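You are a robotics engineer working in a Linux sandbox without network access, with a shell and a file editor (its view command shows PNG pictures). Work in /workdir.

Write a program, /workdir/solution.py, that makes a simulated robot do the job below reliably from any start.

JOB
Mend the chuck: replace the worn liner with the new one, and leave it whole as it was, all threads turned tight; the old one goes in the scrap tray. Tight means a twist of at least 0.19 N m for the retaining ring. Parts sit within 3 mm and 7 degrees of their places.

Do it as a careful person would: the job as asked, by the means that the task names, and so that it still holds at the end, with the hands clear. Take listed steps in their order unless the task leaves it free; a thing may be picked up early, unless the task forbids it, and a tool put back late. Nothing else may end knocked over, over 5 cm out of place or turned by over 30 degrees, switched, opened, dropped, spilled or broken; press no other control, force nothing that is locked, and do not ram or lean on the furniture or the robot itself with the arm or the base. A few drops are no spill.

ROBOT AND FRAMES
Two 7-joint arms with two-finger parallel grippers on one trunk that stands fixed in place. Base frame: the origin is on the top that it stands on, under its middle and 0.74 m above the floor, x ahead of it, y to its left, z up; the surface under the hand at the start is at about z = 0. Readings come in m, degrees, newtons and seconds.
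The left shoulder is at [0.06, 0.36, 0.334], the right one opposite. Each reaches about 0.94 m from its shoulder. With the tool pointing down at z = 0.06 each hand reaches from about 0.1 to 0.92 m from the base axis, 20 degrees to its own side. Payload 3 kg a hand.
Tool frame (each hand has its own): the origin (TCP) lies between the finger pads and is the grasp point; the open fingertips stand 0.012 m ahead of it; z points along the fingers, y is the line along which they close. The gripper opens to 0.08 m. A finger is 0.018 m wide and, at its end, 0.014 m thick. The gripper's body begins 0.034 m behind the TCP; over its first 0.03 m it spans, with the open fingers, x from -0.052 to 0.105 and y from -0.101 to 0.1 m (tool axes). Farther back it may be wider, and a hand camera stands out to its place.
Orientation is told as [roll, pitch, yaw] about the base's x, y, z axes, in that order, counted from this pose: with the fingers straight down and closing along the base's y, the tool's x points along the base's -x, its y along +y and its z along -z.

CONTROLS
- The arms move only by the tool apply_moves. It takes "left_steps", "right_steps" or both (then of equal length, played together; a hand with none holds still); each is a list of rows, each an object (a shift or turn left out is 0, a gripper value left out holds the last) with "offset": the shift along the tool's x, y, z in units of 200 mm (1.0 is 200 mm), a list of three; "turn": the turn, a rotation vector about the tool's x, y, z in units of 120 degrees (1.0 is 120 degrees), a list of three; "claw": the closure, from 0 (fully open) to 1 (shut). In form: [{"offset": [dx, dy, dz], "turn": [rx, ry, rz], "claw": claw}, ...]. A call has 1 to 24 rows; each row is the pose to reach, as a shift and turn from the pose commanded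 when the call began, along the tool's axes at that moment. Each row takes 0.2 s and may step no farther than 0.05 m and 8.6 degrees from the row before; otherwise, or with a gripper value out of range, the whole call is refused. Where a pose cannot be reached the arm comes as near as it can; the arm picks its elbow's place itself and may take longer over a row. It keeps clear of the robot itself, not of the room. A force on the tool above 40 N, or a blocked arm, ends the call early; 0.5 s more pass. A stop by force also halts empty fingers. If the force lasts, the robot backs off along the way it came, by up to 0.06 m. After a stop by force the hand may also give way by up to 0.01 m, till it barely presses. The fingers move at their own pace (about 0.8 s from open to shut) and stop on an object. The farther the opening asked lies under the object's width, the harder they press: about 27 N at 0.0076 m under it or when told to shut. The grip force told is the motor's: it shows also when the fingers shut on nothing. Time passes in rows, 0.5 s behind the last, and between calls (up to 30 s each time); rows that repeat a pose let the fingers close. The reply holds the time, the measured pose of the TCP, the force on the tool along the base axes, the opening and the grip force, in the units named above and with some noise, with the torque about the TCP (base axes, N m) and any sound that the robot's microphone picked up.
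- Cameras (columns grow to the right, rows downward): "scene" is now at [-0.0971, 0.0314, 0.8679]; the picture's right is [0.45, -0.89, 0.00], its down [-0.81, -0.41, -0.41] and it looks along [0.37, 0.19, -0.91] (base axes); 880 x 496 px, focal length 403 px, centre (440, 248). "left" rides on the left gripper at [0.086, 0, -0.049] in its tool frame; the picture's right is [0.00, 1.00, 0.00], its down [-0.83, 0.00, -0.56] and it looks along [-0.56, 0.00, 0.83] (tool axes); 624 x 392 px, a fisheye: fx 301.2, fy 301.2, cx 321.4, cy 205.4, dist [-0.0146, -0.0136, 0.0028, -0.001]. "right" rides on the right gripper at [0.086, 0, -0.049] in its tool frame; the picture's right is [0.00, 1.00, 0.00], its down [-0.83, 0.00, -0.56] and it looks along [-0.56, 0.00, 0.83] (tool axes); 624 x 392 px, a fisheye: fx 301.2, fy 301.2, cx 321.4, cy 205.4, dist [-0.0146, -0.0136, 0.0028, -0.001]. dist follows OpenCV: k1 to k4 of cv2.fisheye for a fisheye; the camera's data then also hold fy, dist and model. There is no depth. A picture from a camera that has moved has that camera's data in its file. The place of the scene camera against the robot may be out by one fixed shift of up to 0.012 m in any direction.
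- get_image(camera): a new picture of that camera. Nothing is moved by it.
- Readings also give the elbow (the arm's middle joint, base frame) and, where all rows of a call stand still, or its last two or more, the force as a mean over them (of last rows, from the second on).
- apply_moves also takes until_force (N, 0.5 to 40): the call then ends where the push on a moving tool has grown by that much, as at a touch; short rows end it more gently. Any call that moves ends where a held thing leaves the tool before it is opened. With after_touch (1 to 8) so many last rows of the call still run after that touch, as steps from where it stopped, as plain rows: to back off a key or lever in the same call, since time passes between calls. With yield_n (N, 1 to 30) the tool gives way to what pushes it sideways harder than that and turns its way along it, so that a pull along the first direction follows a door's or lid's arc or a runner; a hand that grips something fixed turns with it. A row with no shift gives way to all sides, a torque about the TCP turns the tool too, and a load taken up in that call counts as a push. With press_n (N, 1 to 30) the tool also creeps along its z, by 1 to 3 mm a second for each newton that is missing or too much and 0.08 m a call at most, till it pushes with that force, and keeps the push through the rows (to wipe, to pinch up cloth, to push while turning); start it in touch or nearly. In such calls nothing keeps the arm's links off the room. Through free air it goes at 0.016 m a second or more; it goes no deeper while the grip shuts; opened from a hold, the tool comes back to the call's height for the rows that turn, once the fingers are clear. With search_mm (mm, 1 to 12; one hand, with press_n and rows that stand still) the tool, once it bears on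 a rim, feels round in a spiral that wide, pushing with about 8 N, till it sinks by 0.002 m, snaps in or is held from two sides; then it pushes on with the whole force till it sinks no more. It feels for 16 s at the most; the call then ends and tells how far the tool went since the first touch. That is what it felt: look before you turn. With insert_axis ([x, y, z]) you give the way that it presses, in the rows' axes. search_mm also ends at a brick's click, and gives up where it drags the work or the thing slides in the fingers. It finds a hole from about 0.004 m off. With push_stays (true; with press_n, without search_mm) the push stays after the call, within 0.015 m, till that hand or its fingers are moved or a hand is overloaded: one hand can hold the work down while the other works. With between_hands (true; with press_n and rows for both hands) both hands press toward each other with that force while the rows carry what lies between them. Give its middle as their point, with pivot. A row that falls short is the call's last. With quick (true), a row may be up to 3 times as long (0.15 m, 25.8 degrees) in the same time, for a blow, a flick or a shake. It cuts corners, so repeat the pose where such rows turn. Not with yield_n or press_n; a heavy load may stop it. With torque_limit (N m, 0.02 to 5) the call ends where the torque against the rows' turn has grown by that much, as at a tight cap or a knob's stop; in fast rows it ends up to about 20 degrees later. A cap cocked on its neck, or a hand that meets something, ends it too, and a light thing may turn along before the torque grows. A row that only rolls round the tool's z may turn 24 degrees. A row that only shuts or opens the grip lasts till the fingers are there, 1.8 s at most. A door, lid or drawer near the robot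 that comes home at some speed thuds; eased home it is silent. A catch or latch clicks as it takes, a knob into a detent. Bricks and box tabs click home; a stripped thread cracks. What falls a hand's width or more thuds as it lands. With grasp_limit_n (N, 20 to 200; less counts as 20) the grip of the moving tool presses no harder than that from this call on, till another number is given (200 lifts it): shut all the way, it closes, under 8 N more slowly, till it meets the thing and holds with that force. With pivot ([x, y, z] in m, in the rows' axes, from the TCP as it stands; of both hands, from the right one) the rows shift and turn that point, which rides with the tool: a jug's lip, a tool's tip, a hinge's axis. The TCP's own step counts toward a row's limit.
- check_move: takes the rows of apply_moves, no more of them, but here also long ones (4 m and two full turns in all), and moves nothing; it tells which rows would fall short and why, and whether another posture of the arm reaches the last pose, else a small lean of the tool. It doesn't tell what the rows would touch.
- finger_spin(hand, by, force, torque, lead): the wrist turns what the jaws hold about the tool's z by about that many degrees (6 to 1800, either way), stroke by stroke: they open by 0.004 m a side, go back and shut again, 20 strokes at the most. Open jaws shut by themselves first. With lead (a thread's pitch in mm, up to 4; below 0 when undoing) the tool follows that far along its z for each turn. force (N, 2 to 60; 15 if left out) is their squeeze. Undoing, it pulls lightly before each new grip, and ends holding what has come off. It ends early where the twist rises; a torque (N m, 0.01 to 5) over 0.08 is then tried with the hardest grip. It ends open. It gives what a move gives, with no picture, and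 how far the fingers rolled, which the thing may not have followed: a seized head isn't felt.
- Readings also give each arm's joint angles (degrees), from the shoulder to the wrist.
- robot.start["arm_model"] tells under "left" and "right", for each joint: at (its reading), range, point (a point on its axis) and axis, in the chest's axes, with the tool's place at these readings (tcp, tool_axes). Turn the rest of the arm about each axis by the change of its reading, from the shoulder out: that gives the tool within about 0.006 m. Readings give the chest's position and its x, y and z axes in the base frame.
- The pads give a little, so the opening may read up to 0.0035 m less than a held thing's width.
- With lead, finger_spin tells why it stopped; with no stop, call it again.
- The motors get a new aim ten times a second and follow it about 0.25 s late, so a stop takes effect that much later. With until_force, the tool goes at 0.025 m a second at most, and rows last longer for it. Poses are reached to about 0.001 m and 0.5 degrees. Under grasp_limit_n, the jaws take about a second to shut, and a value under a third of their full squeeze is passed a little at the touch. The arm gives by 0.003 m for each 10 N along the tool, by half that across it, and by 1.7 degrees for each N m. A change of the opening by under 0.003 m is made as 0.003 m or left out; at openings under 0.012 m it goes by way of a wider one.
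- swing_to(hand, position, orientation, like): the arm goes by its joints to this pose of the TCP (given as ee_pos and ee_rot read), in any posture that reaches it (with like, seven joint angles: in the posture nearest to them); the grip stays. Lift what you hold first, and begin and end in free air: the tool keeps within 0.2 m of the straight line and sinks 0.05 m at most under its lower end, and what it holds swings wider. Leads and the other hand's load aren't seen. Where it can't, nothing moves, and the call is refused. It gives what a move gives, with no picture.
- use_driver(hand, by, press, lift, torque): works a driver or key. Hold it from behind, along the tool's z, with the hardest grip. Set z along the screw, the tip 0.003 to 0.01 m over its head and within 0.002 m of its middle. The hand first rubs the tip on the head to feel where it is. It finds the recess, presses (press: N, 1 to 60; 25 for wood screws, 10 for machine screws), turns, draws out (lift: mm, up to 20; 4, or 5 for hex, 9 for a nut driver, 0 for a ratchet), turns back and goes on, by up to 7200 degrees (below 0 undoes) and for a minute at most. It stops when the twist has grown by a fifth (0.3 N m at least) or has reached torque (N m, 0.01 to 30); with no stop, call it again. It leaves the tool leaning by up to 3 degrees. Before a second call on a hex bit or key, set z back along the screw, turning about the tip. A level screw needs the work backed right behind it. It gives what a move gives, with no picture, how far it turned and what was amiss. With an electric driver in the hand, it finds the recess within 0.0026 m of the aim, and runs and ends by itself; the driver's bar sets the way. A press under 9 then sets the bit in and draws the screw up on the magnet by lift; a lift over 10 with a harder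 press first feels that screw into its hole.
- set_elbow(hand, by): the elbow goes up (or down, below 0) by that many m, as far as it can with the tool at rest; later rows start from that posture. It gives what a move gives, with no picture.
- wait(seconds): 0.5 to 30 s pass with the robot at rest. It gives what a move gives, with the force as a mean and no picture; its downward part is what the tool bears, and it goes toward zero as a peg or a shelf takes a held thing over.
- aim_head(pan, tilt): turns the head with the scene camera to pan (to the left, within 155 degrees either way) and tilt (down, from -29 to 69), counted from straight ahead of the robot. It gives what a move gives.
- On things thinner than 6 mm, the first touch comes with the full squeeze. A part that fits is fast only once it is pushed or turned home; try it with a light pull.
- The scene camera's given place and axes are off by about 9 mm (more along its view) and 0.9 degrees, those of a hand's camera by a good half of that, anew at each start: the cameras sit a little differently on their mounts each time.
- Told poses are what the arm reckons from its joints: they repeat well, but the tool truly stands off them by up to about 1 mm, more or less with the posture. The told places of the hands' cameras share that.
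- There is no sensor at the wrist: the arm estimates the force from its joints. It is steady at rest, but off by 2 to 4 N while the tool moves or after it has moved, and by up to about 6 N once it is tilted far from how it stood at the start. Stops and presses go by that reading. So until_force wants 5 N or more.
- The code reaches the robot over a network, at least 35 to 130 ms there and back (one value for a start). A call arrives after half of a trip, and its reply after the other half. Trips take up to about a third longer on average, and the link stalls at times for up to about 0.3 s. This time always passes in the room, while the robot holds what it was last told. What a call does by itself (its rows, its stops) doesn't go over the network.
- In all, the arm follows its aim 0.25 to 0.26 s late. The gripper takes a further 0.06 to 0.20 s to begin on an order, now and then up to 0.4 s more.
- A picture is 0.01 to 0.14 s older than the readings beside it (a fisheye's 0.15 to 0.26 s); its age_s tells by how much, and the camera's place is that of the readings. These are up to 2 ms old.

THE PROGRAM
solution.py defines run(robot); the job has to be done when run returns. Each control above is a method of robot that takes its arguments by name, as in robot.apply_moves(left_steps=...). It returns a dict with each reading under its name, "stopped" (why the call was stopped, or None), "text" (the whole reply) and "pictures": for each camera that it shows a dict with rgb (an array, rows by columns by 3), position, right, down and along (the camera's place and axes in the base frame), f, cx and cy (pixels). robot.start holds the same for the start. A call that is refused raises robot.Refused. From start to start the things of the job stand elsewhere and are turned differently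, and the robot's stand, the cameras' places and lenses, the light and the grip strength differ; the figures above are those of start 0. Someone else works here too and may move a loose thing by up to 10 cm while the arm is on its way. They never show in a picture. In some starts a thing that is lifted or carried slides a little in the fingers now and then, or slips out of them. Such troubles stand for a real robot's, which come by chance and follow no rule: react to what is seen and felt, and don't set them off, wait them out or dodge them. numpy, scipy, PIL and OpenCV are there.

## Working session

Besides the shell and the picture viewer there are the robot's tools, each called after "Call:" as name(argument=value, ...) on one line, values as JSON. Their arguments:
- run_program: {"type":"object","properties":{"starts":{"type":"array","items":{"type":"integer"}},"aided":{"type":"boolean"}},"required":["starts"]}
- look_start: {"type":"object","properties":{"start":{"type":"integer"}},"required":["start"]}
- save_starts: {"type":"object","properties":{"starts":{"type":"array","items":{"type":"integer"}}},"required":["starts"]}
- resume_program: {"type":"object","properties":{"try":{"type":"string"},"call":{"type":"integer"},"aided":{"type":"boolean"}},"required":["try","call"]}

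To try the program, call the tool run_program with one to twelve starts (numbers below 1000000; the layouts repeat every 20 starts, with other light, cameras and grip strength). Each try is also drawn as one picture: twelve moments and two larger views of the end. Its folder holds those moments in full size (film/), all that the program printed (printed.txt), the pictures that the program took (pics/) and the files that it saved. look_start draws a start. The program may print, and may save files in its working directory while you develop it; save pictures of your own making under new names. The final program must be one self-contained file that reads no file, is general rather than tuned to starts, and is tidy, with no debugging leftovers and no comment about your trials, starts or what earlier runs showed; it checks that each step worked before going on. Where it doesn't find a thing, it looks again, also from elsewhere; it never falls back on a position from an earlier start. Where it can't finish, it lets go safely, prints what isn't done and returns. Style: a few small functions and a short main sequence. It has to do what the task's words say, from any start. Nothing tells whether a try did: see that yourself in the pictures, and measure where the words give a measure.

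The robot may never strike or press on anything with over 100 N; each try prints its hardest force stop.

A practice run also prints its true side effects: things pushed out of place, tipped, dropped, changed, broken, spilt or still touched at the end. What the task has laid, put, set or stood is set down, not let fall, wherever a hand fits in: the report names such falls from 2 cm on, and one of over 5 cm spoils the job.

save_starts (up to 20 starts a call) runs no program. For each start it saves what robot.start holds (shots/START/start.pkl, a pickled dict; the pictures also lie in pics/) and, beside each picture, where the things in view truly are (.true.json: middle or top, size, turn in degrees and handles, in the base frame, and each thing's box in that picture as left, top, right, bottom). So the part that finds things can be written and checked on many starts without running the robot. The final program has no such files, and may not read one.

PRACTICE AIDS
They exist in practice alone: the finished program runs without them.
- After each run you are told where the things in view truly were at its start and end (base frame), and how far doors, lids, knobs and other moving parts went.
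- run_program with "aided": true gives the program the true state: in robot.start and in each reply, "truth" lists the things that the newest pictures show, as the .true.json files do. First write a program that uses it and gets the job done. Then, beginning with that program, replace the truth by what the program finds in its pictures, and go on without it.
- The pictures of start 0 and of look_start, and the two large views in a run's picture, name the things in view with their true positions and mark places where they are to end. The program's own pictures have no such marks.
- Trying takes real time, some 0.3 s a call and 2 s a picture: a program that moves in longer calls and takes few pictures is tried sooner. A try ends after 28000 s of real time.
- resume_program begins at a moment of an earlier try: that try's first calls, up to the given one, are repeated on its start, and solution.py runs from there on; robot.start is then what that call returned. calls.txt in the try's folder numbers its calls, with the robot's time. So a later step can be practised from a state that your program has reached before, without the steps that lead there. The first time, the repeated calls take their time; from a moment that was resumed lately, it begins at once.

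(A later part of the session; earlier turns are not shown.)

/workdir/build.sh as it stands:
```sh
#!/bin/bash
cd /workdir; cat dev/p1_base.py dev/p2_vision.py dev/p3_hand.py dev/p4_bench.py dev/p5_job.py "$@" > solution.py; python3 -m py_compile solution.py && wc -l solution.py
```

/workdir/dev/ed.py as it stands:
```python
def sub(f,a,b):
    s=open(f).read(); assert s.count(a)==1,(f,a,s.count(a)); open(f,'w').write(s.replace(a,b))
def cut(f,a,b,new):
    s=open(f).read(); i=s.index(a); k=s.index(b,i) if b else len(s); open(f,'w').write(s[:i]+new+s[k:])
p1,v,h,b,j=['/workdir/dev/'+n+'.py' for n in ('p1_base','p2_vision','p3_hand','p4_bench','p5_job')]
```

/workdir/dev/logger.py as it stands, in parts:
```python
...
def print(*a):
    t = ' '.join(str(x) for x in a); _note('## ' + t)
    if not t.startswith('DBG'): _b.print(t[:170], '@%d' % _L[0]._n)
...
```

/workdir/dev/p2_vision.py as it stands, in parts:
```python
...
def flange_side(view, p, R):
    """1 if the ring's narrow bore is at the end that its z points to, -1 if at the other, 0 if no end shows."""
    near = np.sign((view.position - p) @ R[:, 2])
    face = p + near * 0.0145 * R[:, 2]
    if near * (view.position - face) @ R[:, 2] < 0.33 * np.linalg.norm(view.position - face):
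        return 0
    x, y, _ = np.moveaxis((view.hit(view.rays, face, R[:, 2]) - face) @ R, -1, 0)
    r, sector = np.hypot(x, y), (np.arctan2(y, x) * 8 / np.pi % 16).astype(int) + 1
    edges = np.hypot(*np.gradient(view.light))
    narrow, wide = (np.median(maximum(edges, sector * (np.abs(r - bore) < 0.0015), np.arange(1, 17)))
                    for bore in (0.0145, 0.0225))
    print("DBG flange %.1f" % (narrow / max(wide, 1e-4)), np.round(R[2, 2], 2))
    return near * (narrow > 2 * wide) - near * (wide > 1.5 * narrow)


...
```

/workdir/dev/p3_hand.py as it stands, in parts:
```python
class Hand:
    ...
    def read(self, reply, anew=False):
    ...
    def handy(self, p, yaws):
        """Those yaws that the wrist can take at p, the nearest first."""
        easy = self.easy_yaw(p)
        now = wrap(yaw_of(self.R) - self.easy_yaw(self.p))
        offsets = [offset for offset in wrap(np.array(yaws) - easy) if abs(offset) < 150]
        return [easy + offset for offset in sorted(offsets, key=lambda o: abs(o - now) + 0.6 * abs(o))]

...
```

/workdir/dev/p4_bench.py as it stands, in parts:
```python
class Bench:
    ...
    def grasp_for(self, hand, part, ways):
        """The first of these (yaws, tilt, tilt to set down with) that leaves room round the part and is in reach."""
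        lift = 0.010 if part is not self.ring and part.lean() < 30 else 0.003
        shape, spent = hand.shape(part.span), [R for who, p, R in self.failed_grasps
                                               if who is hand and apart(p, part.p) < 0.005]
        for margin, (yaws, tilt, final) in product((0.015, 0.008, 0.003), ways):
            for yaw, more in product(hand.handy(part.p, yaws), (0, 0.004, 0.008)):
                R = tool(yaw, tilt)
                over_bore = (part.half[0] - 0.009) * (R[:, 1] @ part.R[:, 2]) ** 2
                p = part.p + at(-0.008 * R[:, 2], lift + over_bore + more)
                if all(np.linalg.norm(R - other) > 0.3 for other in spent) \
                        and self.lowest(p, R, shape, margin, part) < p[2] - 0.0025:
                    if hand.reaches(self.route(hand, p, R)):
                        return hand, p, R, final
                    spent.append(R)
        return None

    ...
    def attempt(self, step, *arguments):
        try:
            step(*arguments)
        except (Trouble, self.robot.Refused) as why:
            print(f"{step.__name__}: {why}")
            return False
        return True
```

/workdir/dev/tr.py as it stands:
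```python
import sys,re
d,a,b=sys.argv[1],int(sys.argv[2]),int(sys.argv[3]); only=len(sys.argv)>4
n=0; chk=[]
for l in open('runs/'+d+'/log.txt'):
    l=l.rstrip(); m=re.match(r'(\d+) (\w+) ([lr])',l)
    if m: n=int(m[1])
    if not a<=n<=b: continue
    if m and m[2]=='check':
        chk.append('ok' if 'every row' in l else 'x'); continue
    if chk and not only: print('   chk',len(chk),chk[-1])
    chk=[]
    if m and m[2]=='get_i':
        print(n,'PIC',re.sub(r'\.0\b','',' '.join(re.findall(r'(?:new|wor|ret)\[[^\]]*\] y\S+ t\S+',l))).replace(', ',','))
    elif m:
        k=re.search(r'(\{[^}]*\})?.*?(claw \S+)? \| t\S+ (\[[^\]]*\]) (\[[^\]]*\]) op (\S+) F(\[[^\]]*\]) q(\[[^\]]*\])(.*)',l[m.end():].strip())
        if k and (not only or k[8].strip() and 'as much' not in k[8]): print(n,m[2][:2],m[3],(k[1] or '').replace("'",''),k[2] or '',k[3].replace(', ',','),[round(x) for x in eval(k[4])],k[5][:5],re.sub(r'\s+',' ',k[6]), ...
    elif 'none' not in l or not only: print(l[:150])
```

```bash
cd /workdir; python3 dev/tr.py 031_start107 118 200 | cut -c1-200 | grep -v "^   chk 1 ok"; grep "^126 " runs/031_start107/log.txt | cut -c200-520
```

```text
   chk 2 ok
122 ap l   [0.1659,-0.188,0.1205] [0, 0, -124] 0.078 [4 1 0] [ 72 21 7 126 -5 34 -42] 
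123 PIC new[0.142,-0.226,0.013] y89 t0 ret[0.327,0.021,0.015] y-76 t180 wor[0.257,0.142,0.017] y-60 t0
   LOOK new liner [ 0.1428 -0.2258  0.013 ] yaw29.2 lean0 moved 5.8
125 ap l  claw 0.26 [0.166,-0.1879,0.1204] [0, 0, -124] 0.059 [3 1 0] [ 72 21 7 126 -5 34 -42] 
126 ap l   [0.1461,-0.2193,0.0783] [0, 0, -122] 0.059 [ 2 0 -1] [ 76 29 5 119 -5 32 -37]  left hand out of reach, approached as far as the arm can: row 5 (row 5: the arm would meet the other arm; shor
## fit_new_liner: the left hand was held up: out of reach
127 ap l  claw 0.03 [0.146,-0.2193,0.0783] [0, 0, -122] 0.078 [ 2 0 -1] [ 76 29 5 119 -5 32 -37] 
   chk 2 ok
130 ap l   [0.1686,-0.1842,0.1197] [0, 0, -124] 0.078 [ 0 -1 -2] [ 72 20 7 126 -4 33 -42] 
131 PIC new[0.142,-0.226,0.013] y89 t0 ret[0.327,0.021,0.015] y-76 t180 wor[0.257,0.142,0.017] y-60 t0
   LOOK new liner [ 0.1429 -0.225   0.013 ] yaw29.0 lean0 moved 0.8
   chk 5 ok
137 ap l   [0.2301,-0.0897,0.1503] [0, 0, -114] 0.078 [ 0 1 -1] [ 64 7 5 141 0 32 -44] 
   chk 30 ok
168 ap l  claw 0.26 [0.23,-0.0896,0.1498] [0, 0, -114] 0.059 [ 0 2 -1] [ 64 7 5 141 0 32 -44] 
169 ap l   [0.1445,-0.2233,0.0779] [0, -16, -150] 0.059 [ 0 -1 2] [ 55 32 25 122 7 24 -81] 
170 ap l   [0.1448,-0.2236,0.0782] [0, -16, -150] 0.059 [ 0 -1 2] [ 55 32 25 122 7 24 -81] 
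171 PIC new[0.142,-0.226,0.013] y89 t0 ret[0.327,0.021,0.015] y-76 t180 wor[0.257,0.142,0.017] y-60 t0
   LOOK new liner [ 0.1431 -0.226   0.013 ] yaw29.3 lean0 moved 1.0
172 ap l   [0.1449,-0.2252,0.0781] [0, -16, -149] 0.059 [1 1 2] [ 55 32 24 122 7 24 -80] 
173 ap l {until_force: 9}  [0.1446,-0.2257,0.0231] [0, -16, -150] 0.059 [0 0 1] [ 58 39 22 119 7 19 -82] 
174 ap l  claw 1.00 [0.1451,-0.2254,0.0243] [0, -16, -150] 0.025 [ 0 -1 1] [ 58 39 22 120 7 19 -82]  STOP 1 (left hand): F passed its limit at 40 N (the readings are from after the stop)
175 ap l {until_force: 15}  [0.1449,-0.2254,0.0441] [0, -16, -150] 0.025 [2 1 0] [ 57 36 22 120 7 21 -81] 
177 ap l   [0.253,-0.2342,0.0654] [0, -16, -120] 0.025 [-2 0 0] [ 56 35 15 117 12 20 -63] 
178 PIC new[0.251,-0.237,0.052] y115 t5 ret[0.327,0.021,0.015] y-76 t180 wor[0.257,0.142,0.017] y-60 t0
   LOOK ring none
   LOOK worn liner none
   LOOK scrap tray none
180 ap l   [0.2529,-0.2342,0.0655] [0, -16, -120] 0.025 [-2 0 0] [ 56 35 15 117 12 20 -63] 
181 ap l {until_force: 5}  [0.2523,-0.234,0.0308] [0, -16, -120] 0.025 [2 0 1] [ 57 40 14 116 13 16 -65]  STOP 14 (left hand): F changed by as much as was asked
182 ap l  claw 0.26 [0.2532,-0.2341,0.0306] [0, -16, -120] 0.059 [1 0 2] [ 57 40 14 115 13 16 -65] 
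184 ap l   [0.2509,-0.2356,0.1196] [0, 0, -118] 0.059 [ 1 1 -1] [ 72 30 0 110 0 40 -45] 
185 PIC new[0.25,-0.236,0.013] y115 t0 ret[0.327,0.021,0.015] y-76 t180 wor[0.257,0.142,0.017] y-60 t0
   LOOK new liner [ 0.2517 -0.2344  0.013 ] yaw-5.0 lean0 moved 6.6
187 ap l  claw 0.26 [0.251,-0.2358,0.1195] [0, 0, -118] 0.059 [1 1 0] [ 72 30 0 110 0 40 -45] 
188 ap l   [0.2515,-0.2343,0.0859] [0, 0, -95] 0.059 [ 0 -1 0] [ 77 33 -5 110 5 36 -26] 
189 ap l   [0.2515,-0.2343,0.086] [0, 0, -95] 0.059 [ 0 -1 0] [ 77 33 -5 110 5 36 -26] 
190 PIC new[0.25,-0.236,0.013] y115 t0 ret[0.327,0.021,0.015] y-76 t180 wor[0.257,0.142,0.017] y-60 t0
   LOOK new liner [ 0.2508 -0.2354  0.013 ] yaw-5.1 lean0 moved 1.4
191 ap l   [0.2504,-0.2355,0.0859] [0, 0, -95] 0.059 [0 0 0] [ 77 33 -5 110 5 37 -26] 
192 ap l {until_force: 9}  [0.2499,-0.2354,0.0306] [0, 0, -95] 0.059 [ 2 -1 0] [ 76 40 -4 108 5 32 -26] 
193 ap l  claw 1.00 [0.251,-0.2357,0.0325] [0, 0, -95] 0.021 [1 0 2] [ 76 40 -4 108 5 32 -26] 
194 ap l {until_force: 15}  [0.2504,-0.2352,0.053] [0, 0, -95] 0.021 [ 0 0 -1] [ 76 37 -4 109 4 34 -26] 
195 ap l   [0.2301,-0.0904,0.1179] [0, 0, -120] 0.021 [ 0 1 -1] [ 70 11 0 141 0 27 -52] 
196 ap l   [0.2301,-0.0905,0.1179] [0, 0, -120] 0.021 [ 0 1 -1] [ 70 11 0 141 0 27 -52] 
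197 ap l {until_force: 5}  [0.2303,-0.0906,0.1052] [0, 0, -120] 0.021 [1 0 1] [ 70 13 0 141 0 26 -51]  STOP 6 (left hand): F changed by as much as was asked
198 ap l {press_n: 6, search_mm: 3}  [0.23,-0.0893,0.0926] [0, 0, -121] 0.021 [2 0 1] [ 69 15 0 141 0 24 -52]  the left tool went since the first touch: [-0.0002, 0.0012, -0.0123] / STOP 2 (left hand)
199 ap l  claw 0.26 [0.2299,-0.0893,0.0925] [0, 0, -121] 0.058 [1 0 1] [ 69 15 0 141 0 24 -52] 
 as the arm can: row 5 (row 5: the arm would meet the other arm; short by 0.007 m and 1.0
```

```bash
cd /workdir; grep -il "crack\|strip" runs/0[23]*/log.txt | head; grep -h -o "sound[^/|]*" runs/031*/log.txt | sort | uniq -c | head; grep " finge " runs/031_start104/log.txt | cut -c1-520; tail -12 runs/031_start104/calls.txt | cut -c1-100
cat > solution.py <<'E'
import numpy as np
def run(robot):
    def yaw(): return [t['yaw'] for t in robot.get_image(camera='left')['truth'] if t['name'].startswith('ret')]
    print(yaw())
    r = robot.apply_moves(left_steps=[{'claw': 1}, {}, {}]); print(r['left_opening'], r['left_torque'], yaw())
    for k in range(14):
        r = robot.apply_moves(left_steps=[{'turn': [0, 0, 0.5 / 120]}] * 4)
        print(k, r['left_ee_rot'][2], r['left_torque'][2], yaw() if k % 2 else '')
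E
```

```text
176 finge l {'by': 1300, 'lead': 2.0, 'torque': 0.32, 'force': 25} | t358 [0.2801, -0.0401, 0.0781] [0.0, 0.3, 124.2] op 0.0693 F[0 2 2] q[   2   27   52  142  -47   29 -141] fingers rolled: 1042.0 / strokes: 8 / stopped: the twist at the wrist rose to the torque asked for
177 finge l {'by': 1300, 'lead': 2.0, 'torque': 0.32, 'force': 25} | t371 [0.2802, -0.0398, 0.0779] [0.0, 0.4, 118.8] op 0.0700 F[2 0 0] q[   1   27   53  142  -48   29 -146] fingers rolled: 2.0 / strokes: 2 / stopped: the twist at the wrist rose to the torque asked for
182 379.5 s swing_to
183 380.8 s apply_moves
184 380.9 s get_image
185 381.0 s check_move
186 384.9 s apply_moves
187 384.9 s get_image
188 385.1 s check_move
189 388.9 s apply_moves
190 388.9 s get_image
191 393.7 s apply_moves
192 394.6 s apply_moves
193 397.1 s swing_to
```

```bash
cd /workdir; for d in runs/031_start* runs/030_start*; do echo $d $(grep " finge " $d/log.txt | sed -E 's/^([0-9]+) finge (.).*\] \[[^]]*, ([-0-9.]+)\] op.*q(\[[^]]*\]).*/\2 \3 \4/' | tr -s ' '); done
```

```text
runs/031_start100 r -19.0 [ 76 20 -17 137 12 24 68] r -22.9 [ 76 20 -17 137 12 24 72]
runs/031_start101 l 50.4 [ -4 35 68 147 -64 37 -192] l -137.1 [ 24 16 44 151 -33 21 -40] l -140.0 [ 23 16 44 151 -33 21 -43]
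runs/031_start102 l 134.0 [ 8 34 48 129 -45 36 -136] l 131.4 [ 8 34 48 129 -45 36 -139]
runs/031_start103 l 121.4 [ 9 32 50 134 -48 33 -141] l 117.8 [ 8 32 51 134 -49 34 -144]
runs/031_start104 l 124.2 [ 2 27 52 142 -47 29 -141] l 118.8 [ 1 27 53 142 -48 29 -146]
runs/031_start105 l 124.6 [ 16 38 49 124 -47 39 -138] l 120.6 [ 15 38 49 124 -48 39 -141]
runs/031_start106 l 134.6 [ 9 34 47 129 -43 36 -137] l 129.6 [ 8 34 48 128 -44 37 -141]
runs/031_start107 l 122.3 [ 14 28 49 138 -45 30 -137] l 116.1 [ 14 29 50 138 -46 31 -142]
runs/031_start108 l 136.5 [ 10 33 46 129 -43 35 -135] l 129.2 [ 9 33 47 129 -44 35 -141]
runs/031_start109 l 136.7 [ 11 32 45 129 -41 35 -136] l 128.5 [ 10 33 46 129 -42 35 -144]
runs/030_start10 l 131.5 [ 15 39 45 120 -44 40 -138] l 126.5 [ 15 39 46 120 -45 40 -142]
runs/030_start13 l 119.4 [ -4 32 62 145 -59 34 -133] l 117.0 [ -4 32 62 145 -59 34 -135]
runs/030_start14 r -29.5 [ 87 17 -29 144 24 22 65] r -35.0 [ 88 18 -30 144 24 22 71]
runs/030_start17
runs/030_start7 l 121.6 [ 14 29 50 137 -44 32 -138] l 115.8 [ 13 30 51 137 -46 33 -143]
runs/030_start9 l 135.5 [ 11 32 45 129 -40 35 -138] l 130.3 [ 11 32 46 129 -41 36 -142]
```

Call:
resume_program(try="031_start104", call=177, aided=true)

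```text
start 104: the program ran to its end; ended at 392 s after 24 calls; force stops 0; side effects: cc ring is still touched; picture: runs/033_start104/film.png
truly, at the start (base frame, m): new liner middle [0.365, -0.089, 0.013], turned 85.0 degrees; retaining ring middle [0.28, -0.04, 0.077], turned -90.0 degrees; worn liner middle [0.28, -0.04, 0.073], turned -90.0 degrees; scrap tray top [0.185, 0.154, 0.004], turned -77.0 degrees; leaflet middle [0.551, 0.02, 0.133], turned -93.0 degrees; waiting bin middle [0.59, 0.51, 0.038], turned -87.0 degrees
truly, at the end (base frame, m): new liner middle [0.28, -0.04, 0.073], turned 91.0 degrees; retaining ring middle [0.28, -0.04, 0.077], turned -72.0 degrees; worn liner middle [0.189, 0.155, 0.017], turned -29.0 degrees; scrap tray top [0.185, 0.155, 0.004], turned -77.0 degrees; scrap tray middle [0.185, 0.155, 0.014], turned -77.0 degrees; leaflet middle [0.551, 0.02, 0.133], turned -93.0 degrees
[-71.0]
0.0551 [-0.07, 0.03, -0.01] [-71.0]
0 118.8 0.29 
1 118.3 0.29 [-72.0]
2 118.0 0.48 
3 118.0 0.63 [-72.0]
4 117.9 0.77 
5 117.8 1.06 [-72.0]
6 117.4 1.24 
7 116.9 1.28 [-72.0]
8 116.6 1.33 
9 116.4 1.43 [-72.0]
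10 115.7 1.5 
11 115.1 1.42 [-72.0]
12 114.9 1.44 
13 113.7 1.13 [-72.0]
```

```bash
cd /workdir; python3 - <<'E'
exec(open('/workdir/dev/ed.py').read())
sub(b,"for yaw, more in product(hand.handy(part.p, yaws), (0, 0.004, 0.008)):","for more, yaw in product((0, 0.004, 0.008), hand.handy(part.p, yaws)):")
sub(v,'''    print("DBG flange %.1f" % (narrow / max(wide, 1e-4)), np.round(R[2, 2], 2))\n''','')
sub(b,"except (Trouble, self.robot.Refused) as why:","except (Trouble, self.robot.Refused, ArithmeticError, RuntimeError, ValueError) as why:")
E
./build.sh dev/logger.py
```

```text
882 solution.py
```

Call:
run_program(starts=[110,111,112,113,114,115,116,117,118,119], aided=true)

```text
start 110: the program ran to its end; ended at 434 s after 214 calls; force stops 2, the hardest at 40 N; side effects: none; picture: runs/034_start110/film.png
truly, at the start (base frame, m): new liner middle [0.416, -0.13, 0.013], turned -176.0 degrees; retaining ring middle [0.33, -0.14, 0.077], turned -90.0 degrees; worn liner middle [0.33, -0.14, 0.073], turned -90.0 degrees; scrap tray top [0.332, 0.083, 0.004], turned -65.0 degrees; leaflet middle [0.579, -0.18, 0.133], turned -90.0 degrees; scrap tray middle [0.332, 0.083, 0.014], turned -65.0 degrees; waiting bin middle [0.64, 0.41, 0.038], turned -87.0 degrees
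truly, at the end (base frame, m): new liner middle [0.33, -0.14, 0.073], turned 150.0 degrees; retaining ring middle [0.33, -0.14, 0.077], turned 23.0 degrees; worn liner middle [0.331, 0.084, 0.017], turned -90.0 degrees; scrap tray top [0.332, 0.083, 0.004], turned -65.0 degrees
the chuck is mended @214

start 111: the program ran to its end; ended at 412 s after 204 calls; force stops 0; side effects: none; picture: runs/034_start111/film.png
truly, at the start (base frame, m): new liner middle [0.312, -0.107, 0.013], turned 104.0 degrees; retaining ring middle [0.33, 0.01, 0.077], turned -90.0 degrees; worn liner middle [0.33, 0.01, 0.073], turned -90.0 degrees; scrap tray top [0.256, 0.267, 0.004], turned -124.0 degrees; leaflet middle [0.556, -0.019, 0.133], turned -86.0 degrees; waiting bin middle [0.64, 0.56, 0.038], turned -87.0 degrees; scrap tray middle [0.256, 0.267, 0.014], turned -124.0 degrees
truly, at the end (base frame, m): new liner middle [0.33, 0.01, 0.073], turned 150.0 degrees; retaining ring middle [0.33, 0.01, 0.077], turned -20.0 degrees; worn liner middle [0.254, 0.27, 0.017], turned -120.0 degrees; scrap tray top [0.256, 0.267, 0.004], turned -124.0 degrees
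scrap_worn_liner: the worn liner slipped out of the fingers @116
fit_new_liner: the fingers missed the new liner @138
the chuck is mended @204

start 112: the program ran to its end; ended at 384 s after 184 calls; force stops 0; side effects: none; picture: runs/034_start112/film.png
truly, at the start (base frame, m): new liner middle [0.29, -0.138, 0.013], turned -110.0 degrees; retaining ring middle [0.33, 0.11, 0.077], turned -90.0 degrees; worn liner middle [0.33, 0.11, 0.073], turned -90.0 degrees; scrap tray top [0.238, 0.217, 0.004], turned -72.0 degrees; leaflet middle [0.574, 0.129, 0.133], turned -85.0 degrees; waiting bin middle [0.64, 0.66, 0.038], turned -87.0 degrees; serviced bin middle [0.632, -0.43, 0.038], turned -92.0 degrees
truly, at the end (base frame, m): new liner middle [0.33, 0.11, 0.073], turned -90.0 degrees; retaining ring middle [0.33, 0.11, 0.077], turned -86.0 degrees; worn liner middle [0.24, 0.217, 0.017], turned -90.0 degrees; scrap tray top [0.238, 0.217, 0.004], turned -72.0 degrees
the chuck is mended @184

start 113: the program ran to its end; ended at 384 s after 187 calls; force stops 0; side effects: none; picture: runs/034_start113/film.png
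truly, at the start (base frame, m): new liner middle [0.301, 0.033, 0.013], turned 59.0 degrees; retaining ring middle [0.23, -0.04, 0.077], turned -90.0 degrees; worn liner middle [0.23, -0.04, 0.073], turned -90.0 degrees; scrap tray top [0.209, 0.212, 0.004], turned -73.0 degrees; leaflet middle [0.497, -0.006, 0.133], turned -105.0 degrees; waiting bin middle [0.54, 0.51, 0.038], turned -87.0 degrees; scrap tray middle [0.209, 0.212, 0.014], turned -73.0 degrees
truly, at the end (base frame, m): new liner middle [0.23, -0.04, 0.073], turned 90.0 degrees; retaining ring middle [0.23, -0.04, 0.077], turned -86.0 degrees; worn liner middle [0.212, 0.212, 0.017], turned -29.0 degrees; scrap tray top [0.209, 0.212, 0.004], turned -73.0 degrees
the chuck is mended @187

start 114: the program ran to its end; ended at 447 s after 220 calls; force stops 0; side effects: none; picture: runs/034_start114/film.png
truly, at the start (base frame, m): new liner middle [0.271, -0.155, 0.013], turned 140.0 degrees; retaining ring middle [0.33, 0.01, 0.077], turned -90.0 degrees; worn liner middle [0.33, 0.01, 0.073], turned -90.0 degrees; scrap tray top [0.204, 0.199, 0.004], turned -53.0 degrees; leaflet middle [0.582, 0.047, 0.133], turned -79.0 degrees; waiting bin middle [0.64, 0.56, 0.038], turned -87.0 degrees
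truly, at the end (base frame, m): new liner middle [0.33, 0.01, 0.073], turned 149.0 degrees; retaining ring middle [0.33, 0.01, 0.077], turned -96.0 degrees; worn liner middle [0.204, 0.199, 0.017], turned 150.0 degrees; scrap tray top [0.205, 0.2, 0.004], turned -53.0 degrees
the chuck is mended @220

start 115: the program ran to its end; ended at 432 s after 199 calls; force stops 0; side effects: none; picture: runs/034_start115/film.png
truly, at the start (base frame, m): new liner middle [0.222, -0.048, 0.013], turned -31.0 degrees; retaining ring middle [0.33, -0.09, 0.077], turned -90.0 degrees; worn liner middle [0.33, -0.09, 0.073], turned -90.0 degrees; scrap tray top [0.255, 0.159, 0.004], turned -73.0 degrees; leaflet middle [0.59, 0.003, 0.133], turned -98.0 degrees; waiting bin middle [0.64, 0.46, 0.038], turned -87.0 degrees
truly, at the end (base frame, m): new liner middle [0.33, -0.09, 0.073], turned -29.0 degrees; retaining ring middle [0.33, -0.09, 0.077], turned -61.0 degrees; worn liner middle [0.258, 0.16, 0.017], turned -30.0 degrees; scrap tray top [0.255, 0.159, 0.004], turned -73.0 degrees
the chuck is mended @199

start 116: the program ran to its end; ended at 428 s after 204 calls; force stops 0; side effects: none; picture: runs/034_start116/film.png
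truly, at the start (base frame, m): new liner middle [0.39, 0.084, 0.013], turned 18.0 degrees; retaining ring middle [0.33, 0.01, 0.077], turned -90.0 degrees; worn liner middle [0.33, 0.01, 0.073], turned -90.0 degrees; scrap tray top [0.277, 0.239, 0.004], turned -123.0 degrees; leaflet middle [0.552, -0.006, 0.133], turned -97.0 degrees; waiting bin middle [0.64, 0.56, 0.038], turned -87.0 degrees
truly, at the end (base frame, m): new liner middle [0.33, 0.01, 0.073], turned 30.0 degrees; retaining ring middle [0.33, 0.01, 0.077], turned -56.0 degrees; worn liner middle [0.279, 0.238, 0.017], turned -90.0 degrees; scrap tray top [0.278, 0.239, 0.004], turned -123.0 degrees
screw_ring_on: the ring slipped out of the fingers @168
the chuck is mended @204

start 117: the program ran to its end; ended at 488 s after 286 calls; force stops 0; side effects: none; picture: runs/034_start117/film.png
truly, at the start (base frame, m): new liner middle [0.133, -0.251, 0.013], turned -10.0 degrees; retaining ring middle [0.23, 0.01, 0.077], turned -90.0 degrees; worn liner middle [0.23, 0.01, 0.073], turned -90.0 degrees; scrap tray top [0.221, 0.216, 0.004], turned -102.0 degrees; leaflet middle [0.479, -0.013, 0.133], turned -70.0 degrees; scrap tray middle [0.221, 0.216, 0.014], turned -102.0 degrees
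truly, at the end (base frame, m): new liner middle [0.23, 0.01, 0.073], turned 90.0 degrees; retaining ring middle [0.23, 0.01, 0.077], turned -25.0 degrees; worn liner middle [0.223, 0.218, 0.017], turned -90.0 degrees; scrap tray top [0.222, 0.217, 0.004], turned -102.0 degrees
the chuck is mended @286

start 118: the program ran to its end; ended at 432 s after 211 calls; force stops 0; side effects: none; picture: runs/034_start118/film.png
truly, at the start (base frame, m): new liner middle [0.281, 0.149, 0.013], turned 7.0 degrees; retaining ring middle [0.33, 0.06, 0.077], turned -90.0 degrees; worn liner middle [0.33, 0.06, 0.073], turned -90.0 degrees; scrap tray top [0.322, 0.281, 0.004], turned -72.0 degrees; leaflet middle [0.584, -0.074, 0.133], turned -83.0 degrees; waiting bin middle [0.64, 0.61, 0.038], turned -87.0 degrees; scrap tray middle [0.322, 0.281, 0.014], turned -72.0 degrees
truly, at the end (base frame, m): new liner middle [0.33, 0.06, 0.073], turned 30.0 degrees; retaining ring middle [0.33, 0.06, 0.077], turned -111.0 degrees; worn liner middle [0.319, 0.28, 0.017], turned -89.0 degrees; scrap tray top [0.322, 0.282, 0.004], turned -72.0 degrees
screw_ring_on: the ring slipped out of the fingers @160
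screw_ring_on: the ring slipped out of the fingers @174
the chuck is mended @211

start 119: the program ran to its end; ended at 394 s after 189 calls; force stops 0; side effects: none; picture: runs/034_start119/film.png
truly, at the start (base frame, m): new liner middle [0.215, -0.297, 0.013], turned 53.0 degrees; retaining ring middle [0.28, -0.09, 0.077], turned -90.0 degrees; worn liner middle [0.28, -0.09, 0.073], turned -90.0 degrees; scrap tray top [0.155, 0.015, 0.004], turned -104.0 degrees; leaflet middle [0.521, -0.054, 0.133], turned -99.0 degrees; serviced bin middle [0.582, -0.63, 0.038], turned -92.0 degrees
truly, at the end (base frame, m): new liner middle [0.28, -0.09, 0.073], turned 90.0 degrees; retaining ring middle [0.28, -0.09, 0.077], turned -119.0 degrees; worn liner middle [0.156, 0.016, 0.017], turned -119.0 degrees; scrap tray top [0.155, 0.016, 0.004], turned -104.0 degrees
the chuck is mended @189
```

```bash
cd /workdir; python3 dev/sum.py '034*' | cut -c1-200; python3 dev/tr.py 034_start111 111 146 | cut -c1-210 | grep -v "chk 1 ok\|none"; for n in $(grep "passed its limit" runs/034_start110/log.txt | cut -d' ' -f1); do python3 dev/tr.py 034_start110 $((n-1)) $((n+1)) | cut -c1-200; done
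```

```text
start110 spin 1032.0T 2.0T | hard 94F 100F | search | flange | chk 28
    look r1 r1 w2 n2 n0 r1 r1 | survey r1.4/-0.5 r0.4/-0.5 w0.2/-0.9/-0.1° n0.7/0.2/0.4° r0.4/-0.4
start111 spin 1041.0T 1.0T | hard | search 155s 185s | flange | chk 29
    look r1 r1 w1 n1 n1 n1 n1 r1 r1 | survey r0.5/-0.5 r0.3/-0.5 w0.5/-0.8/0.2° n0.4/-0.7/0.3° r0.5/-0.5
start112 spin 1032.0T 1.0T | hard | search 136s | flange | chk 28
    look r2 r1 w1 n1 n1 r1 r1 | survey r0.6/-0.5 r0.1/-0.5 w0.2/-1.2/0.2° n0.4/-0.2/0.7° r0.0/-0.7
start113 spin 1042.0T 2.0T | hard | search 140s | flange | chk 28
    look r1 r1 w1 n1 n2 r1 r1 | survey r0.9/-0.5 r0.9/-0.5 w0.7/-0.4/0.8° n0.5/-0.4/1.1° r1.5/-1.6
start114 spin 1042.0T 1.0T | hard | search | flange | chk 31
    look r1 r1 w1 n1 n1 n1 r1 r1 | survey r0.6/-0.5 r0.0/-0.5 w0.5/-0.9/0.3° n0.6/-0.3/0.4° r0.4/-0.9
start115 spin 1032.0T 1.0T | hard | search 155- | flange | chk 30
    look r1 r1 w3 n1 n4 n1 r2 r1 | survey r1.5/-0.5 r1.2/-0.5 w1.1/-0.6/-1.3° n1.5/-0.2/-1.2° r1.0/-0.5
start116 spin 1042.0T 1.0T | hard | search 145s 185- | flange | chk 31
    look r1 r1 w1 n1 n2 n1 r1 r1 r2 r1 | survey r0.9/-0.5 r0.4/-0.5 w0.2/-0.9/0.2° n0.6/-0.3/0.8° r0.5/-0.4
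start117 spin 1050.0? 11.0T 1.0T | hard | search 230s | flange | chk 93
    look r1 r1 w2 n1 n3 n2 n2 n1 r1 r1 | survey r0.6/-0.5 r1.0/-0.5 w1.0/-0.5/0.2° n1.1/-0.2/0.4° r1.0/-0.3
start118 spin 1080.0? 2.0T 1.0T | hard | search 191- | flange | chk 34
    look r0 r1 w1 n1 n0 r1 r1 r2 r1 r1 r1 | survey r0.7/-0.5 r0.3/-0.5 w0.9/-1.3/0.5° n0.8/-0.6/0.2° r0.4/-0.4
start119 spin 1042.0T 2.0T | hard | search | flange | chk 29
    look r2 r1 w1 n1 n1 r1 r1 | survey r0.0/-0.5 r0.9/-0.5 w1.3/-0.8/-0.4° n1.4/-0.1/0.2° r0.8/-0.2
111 ap r   [0.3301,0.0102,0.1452] [0, 0, -180] 0.059 [0 0 0] [ 39 4 15 146 -2 30 -125] 
112 ap r {until_force: 9}  [0.3302,0.0104,0.0903] [0, 0, -180] 0.059 [1 0 1] [ 40 13 13 145 -7 22 -121] 
113 ap r  claw 1.00 [0.3301,0.0102,0.0913] [0, 0, -180] 0.023 [ 0 -1 3] [ 40 13 13 145 -8 22 -121] 
114 ap r {until_force: 15}  [0.3297,0.0096,0.111] [0, 0, -180] 0.023 [ 1 0 -1] [ 39 10 14 145 -6 25 -122] 
116 ap r   [0.2546,0.2688,0.0728] [0, 0, 150] 0.000 [1 0 0] [ 64 40 9 101 -9 39 -72]  STOP 18 (right hand): the held thing left the tool
## scrap_worn_liner: the worn liner slipped out of the fingers
117 ap r  claw 0.03 [0.2547,0.2687,0.0728] [0, 0, 150] 0.077 [1 0 0] [ 64 40 9 102 -9 39 -72] 
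119 ap r   [0.2545,0.2687,0.1191] [0, 0, 118] 0.077 [ 0 1 -1] [ 69 34 4 102 -3 44 -43] 
120 PIC new[0.312,-0.107,0.013] y104 t0 ret[0.23,0.111,0.015] y-10 t0 wor[0.254,0.27,0.017] y-120 t0
   LOOK worn liner [0.2534 0.27   0.017 ] yaw5.9 lean0 moved 4.3
122 ap r   [0.2536,0.2696,0.1195] [0, 0, 118] 0.077 [0 1 0] [ 69 34 4 102 -4 44 -43] 
123 PIC new[0.312,-0.107,0.013] y104 t0 ret[0.23,0.111,0.015] y-10 t0 wor[0.254,0.27,0.017] y-120 t0
   LOOK scrap tray [0.2572 0.2646 0.014 ] yaw56.0 lean0 moved 5.9
124 ap r   [0.3597,0.0596,0.2515] [0, 0, 100] 0.077 [1 0 0] [ 56 0 -2 131 0 48 -45] 
125 ap r   [0.3597,0.0595,0.33] [0, 0, 100] 0.077 [0 0 0] [ 55 -5 -1 125 0 60 -45] 
129 ap l   [0.3092,-0.1068,0.1197] [0, 0, -107] 0.080 [0 2 2] [ 57 17 4 132 -2 31 -43] 
130 PIC new[0.312,-0.107,0.013] y104 t0 ret[0.23,0.111,0.015] y-10 t0 wor[0.254,0.27,0.017] y-120 t0
   LOOK new liner [ 0.312  -0.1058  0.013 ] yaw-15.2 lean0 moved 2.8
132 ap l  claw 0.26 [0.3093,-0.1067,0.1197] [0, 0, -107] 0.058 [0 2 2] [ 57 17 4 132 -2 31 -43] 
133 ap l   [0.311,-0.1057,0.082] [0, 0, -45] 0.058 [-2 0 2] [ 70 22 -8 131 7 27 11] 
134 ap l   [0.3122,-0.1056,0.082] [0, 0, -45] 0.058 [-1 1 1] [ 70 22 -8 131 7 27 11] 
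135 PIC new[0.312,-0.107,0.013] y104 t0 ret[0.23,0.111,0.015] y-10 t0 wor[0.254,0.27,0.017] y-120 t0
   LOOK new liner [ 0.3114 -0.1063  0.013 ] yaw-15.5 lean0 moved 0.7
136 ap l   [0.3121,-0.1057,0.082] [0, 0, -45] 0.058 [-1 1 1] [ 70 22 -8 131 7 27 11] 
137 ap l {until_force: 9}  [0.3113,-0.1059,0.027] [0, 0, -45] 0.058 [0 0 4] [ 68 30 -6 129 9 21 10] 
138 ap l  claw 1.00 [0.3113,-0.1059,0.027] [0, 0, -45] 0.000 [0 0 4] [ 68 30 -6 129 9 21 10] 
## fit_new_liner: the fingers missed the new liner
139 ap l  claw 0.03 [0.3112,-0.1059,0.0269] [0, 0, -45] 0.077 [0 0 4] [ 68 30 -6 129 9 21 10] 
141 ap l   [0.3117,-0.1054,0.1197] [0, 0, -106] 0.077 [1 0 1] [ 55 17 6 132 -3 32 -43] 
142 PIC new[0.263,-0.181,0.013] y109 t0 ret[0.23,0.111,0.015] y-10 t0 wor[0.254,0.27,0.017] y-120 t0
   LOOK new liner [ 0.2626 -0.1798  0.013 ] yaw-10.6 lean0 moved 88.2
144 ap l  claw 0.26 [0.3117,-0.1056,0.1196] [0, 0, -106] 0.058 [1 0 1] [ 55 17 6 131 -3 32 -43] 
145 ap l   [0.2632,-0.1791,0.0785] [0, 0, -101] 0.058 [1 0 2] [ 63 28 6 121 -5 31 -28] 
146 ap l   [0.2622,-0.1798,0.0771] [0, 0, -101] 0.058 [1 1 2] [ 63 28 6 121 -5 31 -28] 
93 ap l  claw 1.00 [0.329,-0.1398,0.0856] [0, 0, 159] 0.055 [0 0 0] [ 39 28 22 123 -20 32 -126] 
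94 ap l   [0.3269,-0.1399,0.0858] [0, 0, 177] 0.055 [ 1 -1 0] [ 42 28 19 123 -17 32 -110]  STOP 10 (left hand): F passed its limit at 40 N (the readings are from after the stop)
95 ap l {until_force: 10}  [0.3269,-0.1399,0.0858] [0, 0, 177] 0.055 [1 0 0] [ 42 28 19 123 -17 32 -110]  STOP 3 (left hand): F changed by as much as was asked
99 ap l  claw 1.00 [0.3296,-0.1398,0.0856] [0, 0, 163] 0.055 [1 0 1] [ 39 28 22 123 -20 32 -122] 
100 ap l   [0.3289,-0.14,0.0859] [0, 0, -178] 0.056 [ 1 -2 0] [ 42 28 19 123 -17 32 -104]  STOP 6 (left hand): F passed its limit at 40 N (the readings are from after the stop)
101 ap l {until_force: 10}  [0.3289,-0.1399,0.0858] [0, 0, -178] 0.056 [1 0 0] [ 42 28 19 123 -17 32 -104]  STOP 3 (left hand): F changed by as much as was asked
```

```bash
cd /workdir; python3 dev/tr.py 034_start118 156 192 | cut -c1-190 | grep -v "chk 1 ok\|none"; echo;  python3 dev/tr.py 034_start114 28 200 x | cut -c1-150 | grep -v "STOP\|none" | head -60
```

```text
156 ap r   [0.1828,0.0593,0.0727] [0, 0, 120] 0.075 [0 0 2] [ 77 14 -2 149 2 18 -48] 
157 ap r {until_force: 9}  [0.1829,0.0595,0.0178] [0, 0, 120] 0.075 [-1 1 1] [ 75 24 -1 146 2 10 -48] 
158 ap r  claw 1.00 [0.1829,0.0594,0.0178] [0, 0, 120] 0.055 [-1 1 1] [ 75 24 -1 146 2 10 -49] 
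159 ap r {until_force: 15}  [0.1827,0.0591,0.0383] [0, 0, 120] 0.055 [-1 0 -3] [ 75 20 -1 147 2 13 -48] 
160 ap r   [0.2205,0.0591,0.0736] [0, 0, 116] 0.000 [-2 2 0] [ 72 15 -2 147 3 19 -49]  STOP 4 (right hand): the held thing left the tool
## screw_ring_on: the ring slipped out of the fingers
161 ap r  claw 0.03 [0.2205,0.0591,0.0734] [0, 0, 116] 0.077 [-2 2 0] [ 71 15 -2 147 3 18 -49] 
163 ap r   [0.2204,0.0589,0.1196] [0, 0, 114] 0.077 [0 1 1] [ 72 7 -3 148 0 25 -45] 
164 PIC new[0.33,0.06,0.073] y30 t0 ret[0.171,0.056,0.015] y-71 t0 wor[0.319,0.28,0.017] y-89 t0
   LOOK ring [0.1697 0.055  0.0145] yaw-3.2 lean0 moved 51.0
166 ap r  claw 0.05 [0.2204,0.059,0.1194] [0, 0, 114] 0.077 [0 1 1] [ 72 7 -3 148 0 25 -45] 
167 ap r   [0.1697,0.0548,0.0726] [0, 0, 120] 0.077 [-1 0 2] [ 75 13 0 150 -1 17 -44] 
168 ap r   [0.1698,0.0548,0.0725] [0, 0, 120] 0.077 [-1 0 2] [ 75 13 0 150 -1 17 -44] 
169 PIC new[0.33,0.06,0.073] y30 t0 ret[0.171,0.056,0.015] y-71 t0 wor[0.319,0.28,0.017] y-89 t0
   LOOK ring [0.1708 0.0562 0.0145] yaw2.0 lean0 moved 1.6
170 ap r   [0.171,0.0561,0.0724] [0, 0, 120] 0.077 [-1 -1 1] [ 75 13 0 150 -1 17 -44] 
171 ap r {until_force: 9}  [0.1705,0.0566,0.0172] [0, 0, 120] 0.077 [-1 -1 2] [ 76 24 -1 148 0 9 -45] 
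172 ap r  claw 1.00 [0.1704,0.0565,0.0173] [0, 0, 120] 0.054 [-1 0 2] [ 76 24 0 148 0 9 -45] 
173 ap r {until_force: 15}  [0.1702,0.056,0.0374] [0, 0, 120] 0.053 [-1 1 0] [ 76 20 0 149 0 12 -45] 
174 ap r   [0.1978,0.0571,0.0625] [0, 0, 117] 0.000 [-2 0 0] [ 73 16 -1 148 1 16 -46]  STOP 3 (right hand): the held thing left the tool
## screw_ring_on: the ring slipped out of the fingers
175 ap r  claw 0.03 [0.198,0.0569,0.0622] [0, 0, 117] 0.078 [-2 -1 0] [ 73 16 -1 148 1 16 -46] 
177 ap r   [0.1972,0.057,0.1199] [0, 0, 117] 0.078 [-1 1 0] [ 72 6 0 149 0 25 -45] 
178 PIC new[0.33,0.06,0.073] y30 t0 ret[0.194,0.041,0.015] y-70 t0 wor[0.319,0.28,0.017] y-89 t0
   LOOK ring [0.194  0.0403 0.0145] yaw0.4 lean0 moved 17.3
180 ap r  claw 0.05 [0.1973,0.0571,0.1196] [0, 0, 117] 0.075 [-1 1 0] [ 72 6 0 149 0 25 -45] 
181 ap r   [0.1939,0.0401,0.0723] [0, 0, 130] 0.075 [1 4 0] [ 69 12 2 152 -2 16 -57] 
182 ap r   [0.1938,0.0401,0.0723] [0, 0, 130] 0.075 [1 4 0] [ 69 12 2 152 -2 16 -57] 
183 PIC new[0.33,0.06,0.073] y30 t0 ret[0.194,0.041,0.015] y-70 t0 wor[0.319,0.28,0.017] y-89 t0
   LOOK ring [0.1937 0.0418 0.0145] yaw0.7 lean0 moved 1.6
184 ap r   [0.1937,0.042,0.0723] [0, 0, 130] 0.075 [1 2 1] [ 69 12 2 151 -2 16 -56] 
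185 ap r {until_force: 9}  [0.194,0.0422,0.0175] [0, 0, 130] 0.075 [-2 -1 0] [ 70 23 1 149 -4 8 -55] 
186 ap r  claw 1.00 [0.194,0.0421,0.0176] [0, 0, 130] 0.055 [-2 -1 0] [ 69 23 1 149 -4 9 -55] 
187 ap r {until_force: 15}  [0.1939,0.0417,0.0378] [0, 0, 130] 0.055 [-2 -1 -3] [ 70 19 1 150 -2 11 -57] 
188 ap r   [0.33,0.0605,0.1136] [0, 0, 102] 0.055 [ 0 -1 0] [ 62 14 -5 138 2 28 -47] 
189 ap r   [0.33,0.0604,0.1139] [0, 0, 102] 0.055 [ 0 -1 -1] [ 62 14 -4 138 2 28 -47] 
190 ap r {until_force: 5}  [0.3295,0.0606,0.091] [0, 0, 102] 0.055 [ 1 -2 -1] [ 62 18 -4 138 3 25 -47]  STOP 10 (right hand): F changed by as much as was asked
191 ap r {press_n: 6, search_mm: 3}  [0.329,0.0601,0.0859] [0, 0, 102] 0.055 [ 6 -4 5] [ 60 18 -3 137 1 25 -45]  the right tool went since the first touch: [-0.0005, -0.0001, 0.0]
192 ap r  claw 0.05 [0.3292,0.0599,0.086] [0, 0, 102] 0.075 [-1 -1 1] [ 60 18 -3 137 1 25 -45] 

28 PIC new[0.271,-0.155,0.013] y140 t0 ret[0.33,0.01,0.077] y-90 t0 wor[0.33,0.01,0.073] y-90 t0
31 PIC new[0.271,-0.155,0.013] y140 t0 ret[0.33,0.01,0.077] y-90 t0 wor[0.33,0.01,0.073] y-90 t0
   SURVEY ring [0.33   0.01   0.0765] yaw30.5 lean0
38 PIC new[0.271,-0.155,0.013] y140 t0 ret[0.33,0.01,0.077] y-90 t0 wor[0.33,0.01,0.073] y-90 t0
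   LOOK ring [0.3304 0.0104 0.0763] yaw-0.7 lean0 moved 0.6
90 PIC new[0.271,-0.155,0.013] y140 t0 ret[0.413,-0.112,0.057] y-101 t0 wor[0.33,0.01,0.073] y-90 t0
101 PIC new[0.271,-0.155,0.013] y140 t0 ret[0.413,-0.112,0.015] y-101 t0 wor[0.33,0.01,0.073] y-90 t0
   LOOK ring [ 0.4132 -0.1118  0.0145] yaw-1.7 lean0 moved 1.0
108 PIC new[0.271,-0.155,0.013] y140 t0 ret[0.413,-0.112,0.015] y-101 t0 wor[0.33,0.01,0.073] y-90 t0
111 PIC new[0.271,-0.155,0.013] y140 t0 ret[0.413,-0.112,0.015] y-101 t0 wor[0.33,0.01,0.073] y-90 t0
114 PIC new[0.271,-0.155,0.013] y140 t0 ret[0.413,-0.112,0.015] y-101 t0 wor[0.33,0.01,0.073] y-90 t0
   SURVEY worn liner [0.3304 0.0103 0.0721] yaw30.3 lean0
125 PIC new[0.271,-0.155,0.013] y140 t0 ret[0.413,-0.112,0.015] y-101 t0 wor[0.2,0.2,0.056] y-60 t0
128 PIC new[0.271,-0.155,0.013] y140 t0 ret[0.413,-0.112,0.015] y-101 t0 wor[0.2,0.199,0.103] y-149 t1
   LOOK scrap tray [0.2066 0.1969 0.014 ] yaw127.3 lean0 moved 6.6
131 PIC new[0.271,-0.155,0.013] y140 t0 ret[0.413,-0.112,0.015] y-101 t0 wor[0.205,0.197,0.056] y151 t1
   LOOK scrap tray [0.2055 0.199  0.014 ] yaw-53.1 lean0 moved 2.3
138 PIC new[0.271,-0.155,0.013] y140 t0 ret[0.413,-0.112,0.015] y-101 t0 wor[0.204,0.199,0.017] y150 t0
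   LOOK scrap tray [0.2069 0.1977 0.014 ] yaw127.2 lean0 moved 1.9
141 PIC new[0.271,-0.155,0.013] y140 t0 ret[0.413,-0.112,0.015] y-101 t0 wor[0.204,0.199,0.017] y150 t0
   LOOK worn liner [0.2041 0.2002 0.017 ] yaw32.1 lean0 moved 1.2
148 PIC new[0.271,-0.155,0.013] y140 t0 ret[0.413,-0.112,0.015] y-101 t0 wor[0.204,0.199,0.017] y150 t0
   LOOK new liner [ 0.2705 -0.1543  0.013 ] yaw18.6 lean0 moved 1.8
153 PIC new[0.337,-0.176,0.013] y141 t0 ret[0.413,-0.112,0.015] y-101 t0 wor[0.204,0.199,0.017] y150 t0
   LOOK new liner [ 0.3381 -0.1766  0.013 ] yaw23.3 lean0 moved 71.1
158 PIC new[0.337,-0.176,0.013] y141 t0 ret[0.413,-0.112,0.015] y-101 t0 wor[0.204,0.199,0.017] y150 t0
   LOOK new liner [ 0.3364 -0.1764  0.013 ] yaw22.1 lean0 moved 1.7
173 PIC new[0.33,0.01,0.073] y149 t0 ret[0.413,-0.112,0.015] y-101 t0 wor[0.204,0.199,0.017] y150 t0
176 PIC new[0.33,0.01,0.073] y149 t0 ret[0.413,-0.112,0.015] y-101 t0 wor[0.204,0.199,0.017] y150 t0
179 PIC new[0.33,0.01,0.073] y149 t0 ret[0.413,-0.112,0.015] y-101 t0 wor[0.204,0.199,0.017] y150 t0
   SURVEY new liner [0.3306 0.0101 0.0727] yaw29.4 lean0
186 PIC new[0.33,0.01,0.073] y149 t0 ret[0.413,-0.112,0.015] y-101 t0 wor[0.204,0.199,0.017] y150 t0
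   LOOK ring [ 0.4132 -0.1118  0.0145] yaw-5.7 lean0 moved 0.0
191 PIC new[0.33,0.01,0.073] y149 t0 ret[0.413,-0.112,0.015] y-101 t0 wor[0.204,0.199,0.017] y150 t0
   LOOK ring [ 0.4131 -0.112   0.0145] yaw0.7 lean0 moved 0.2
```

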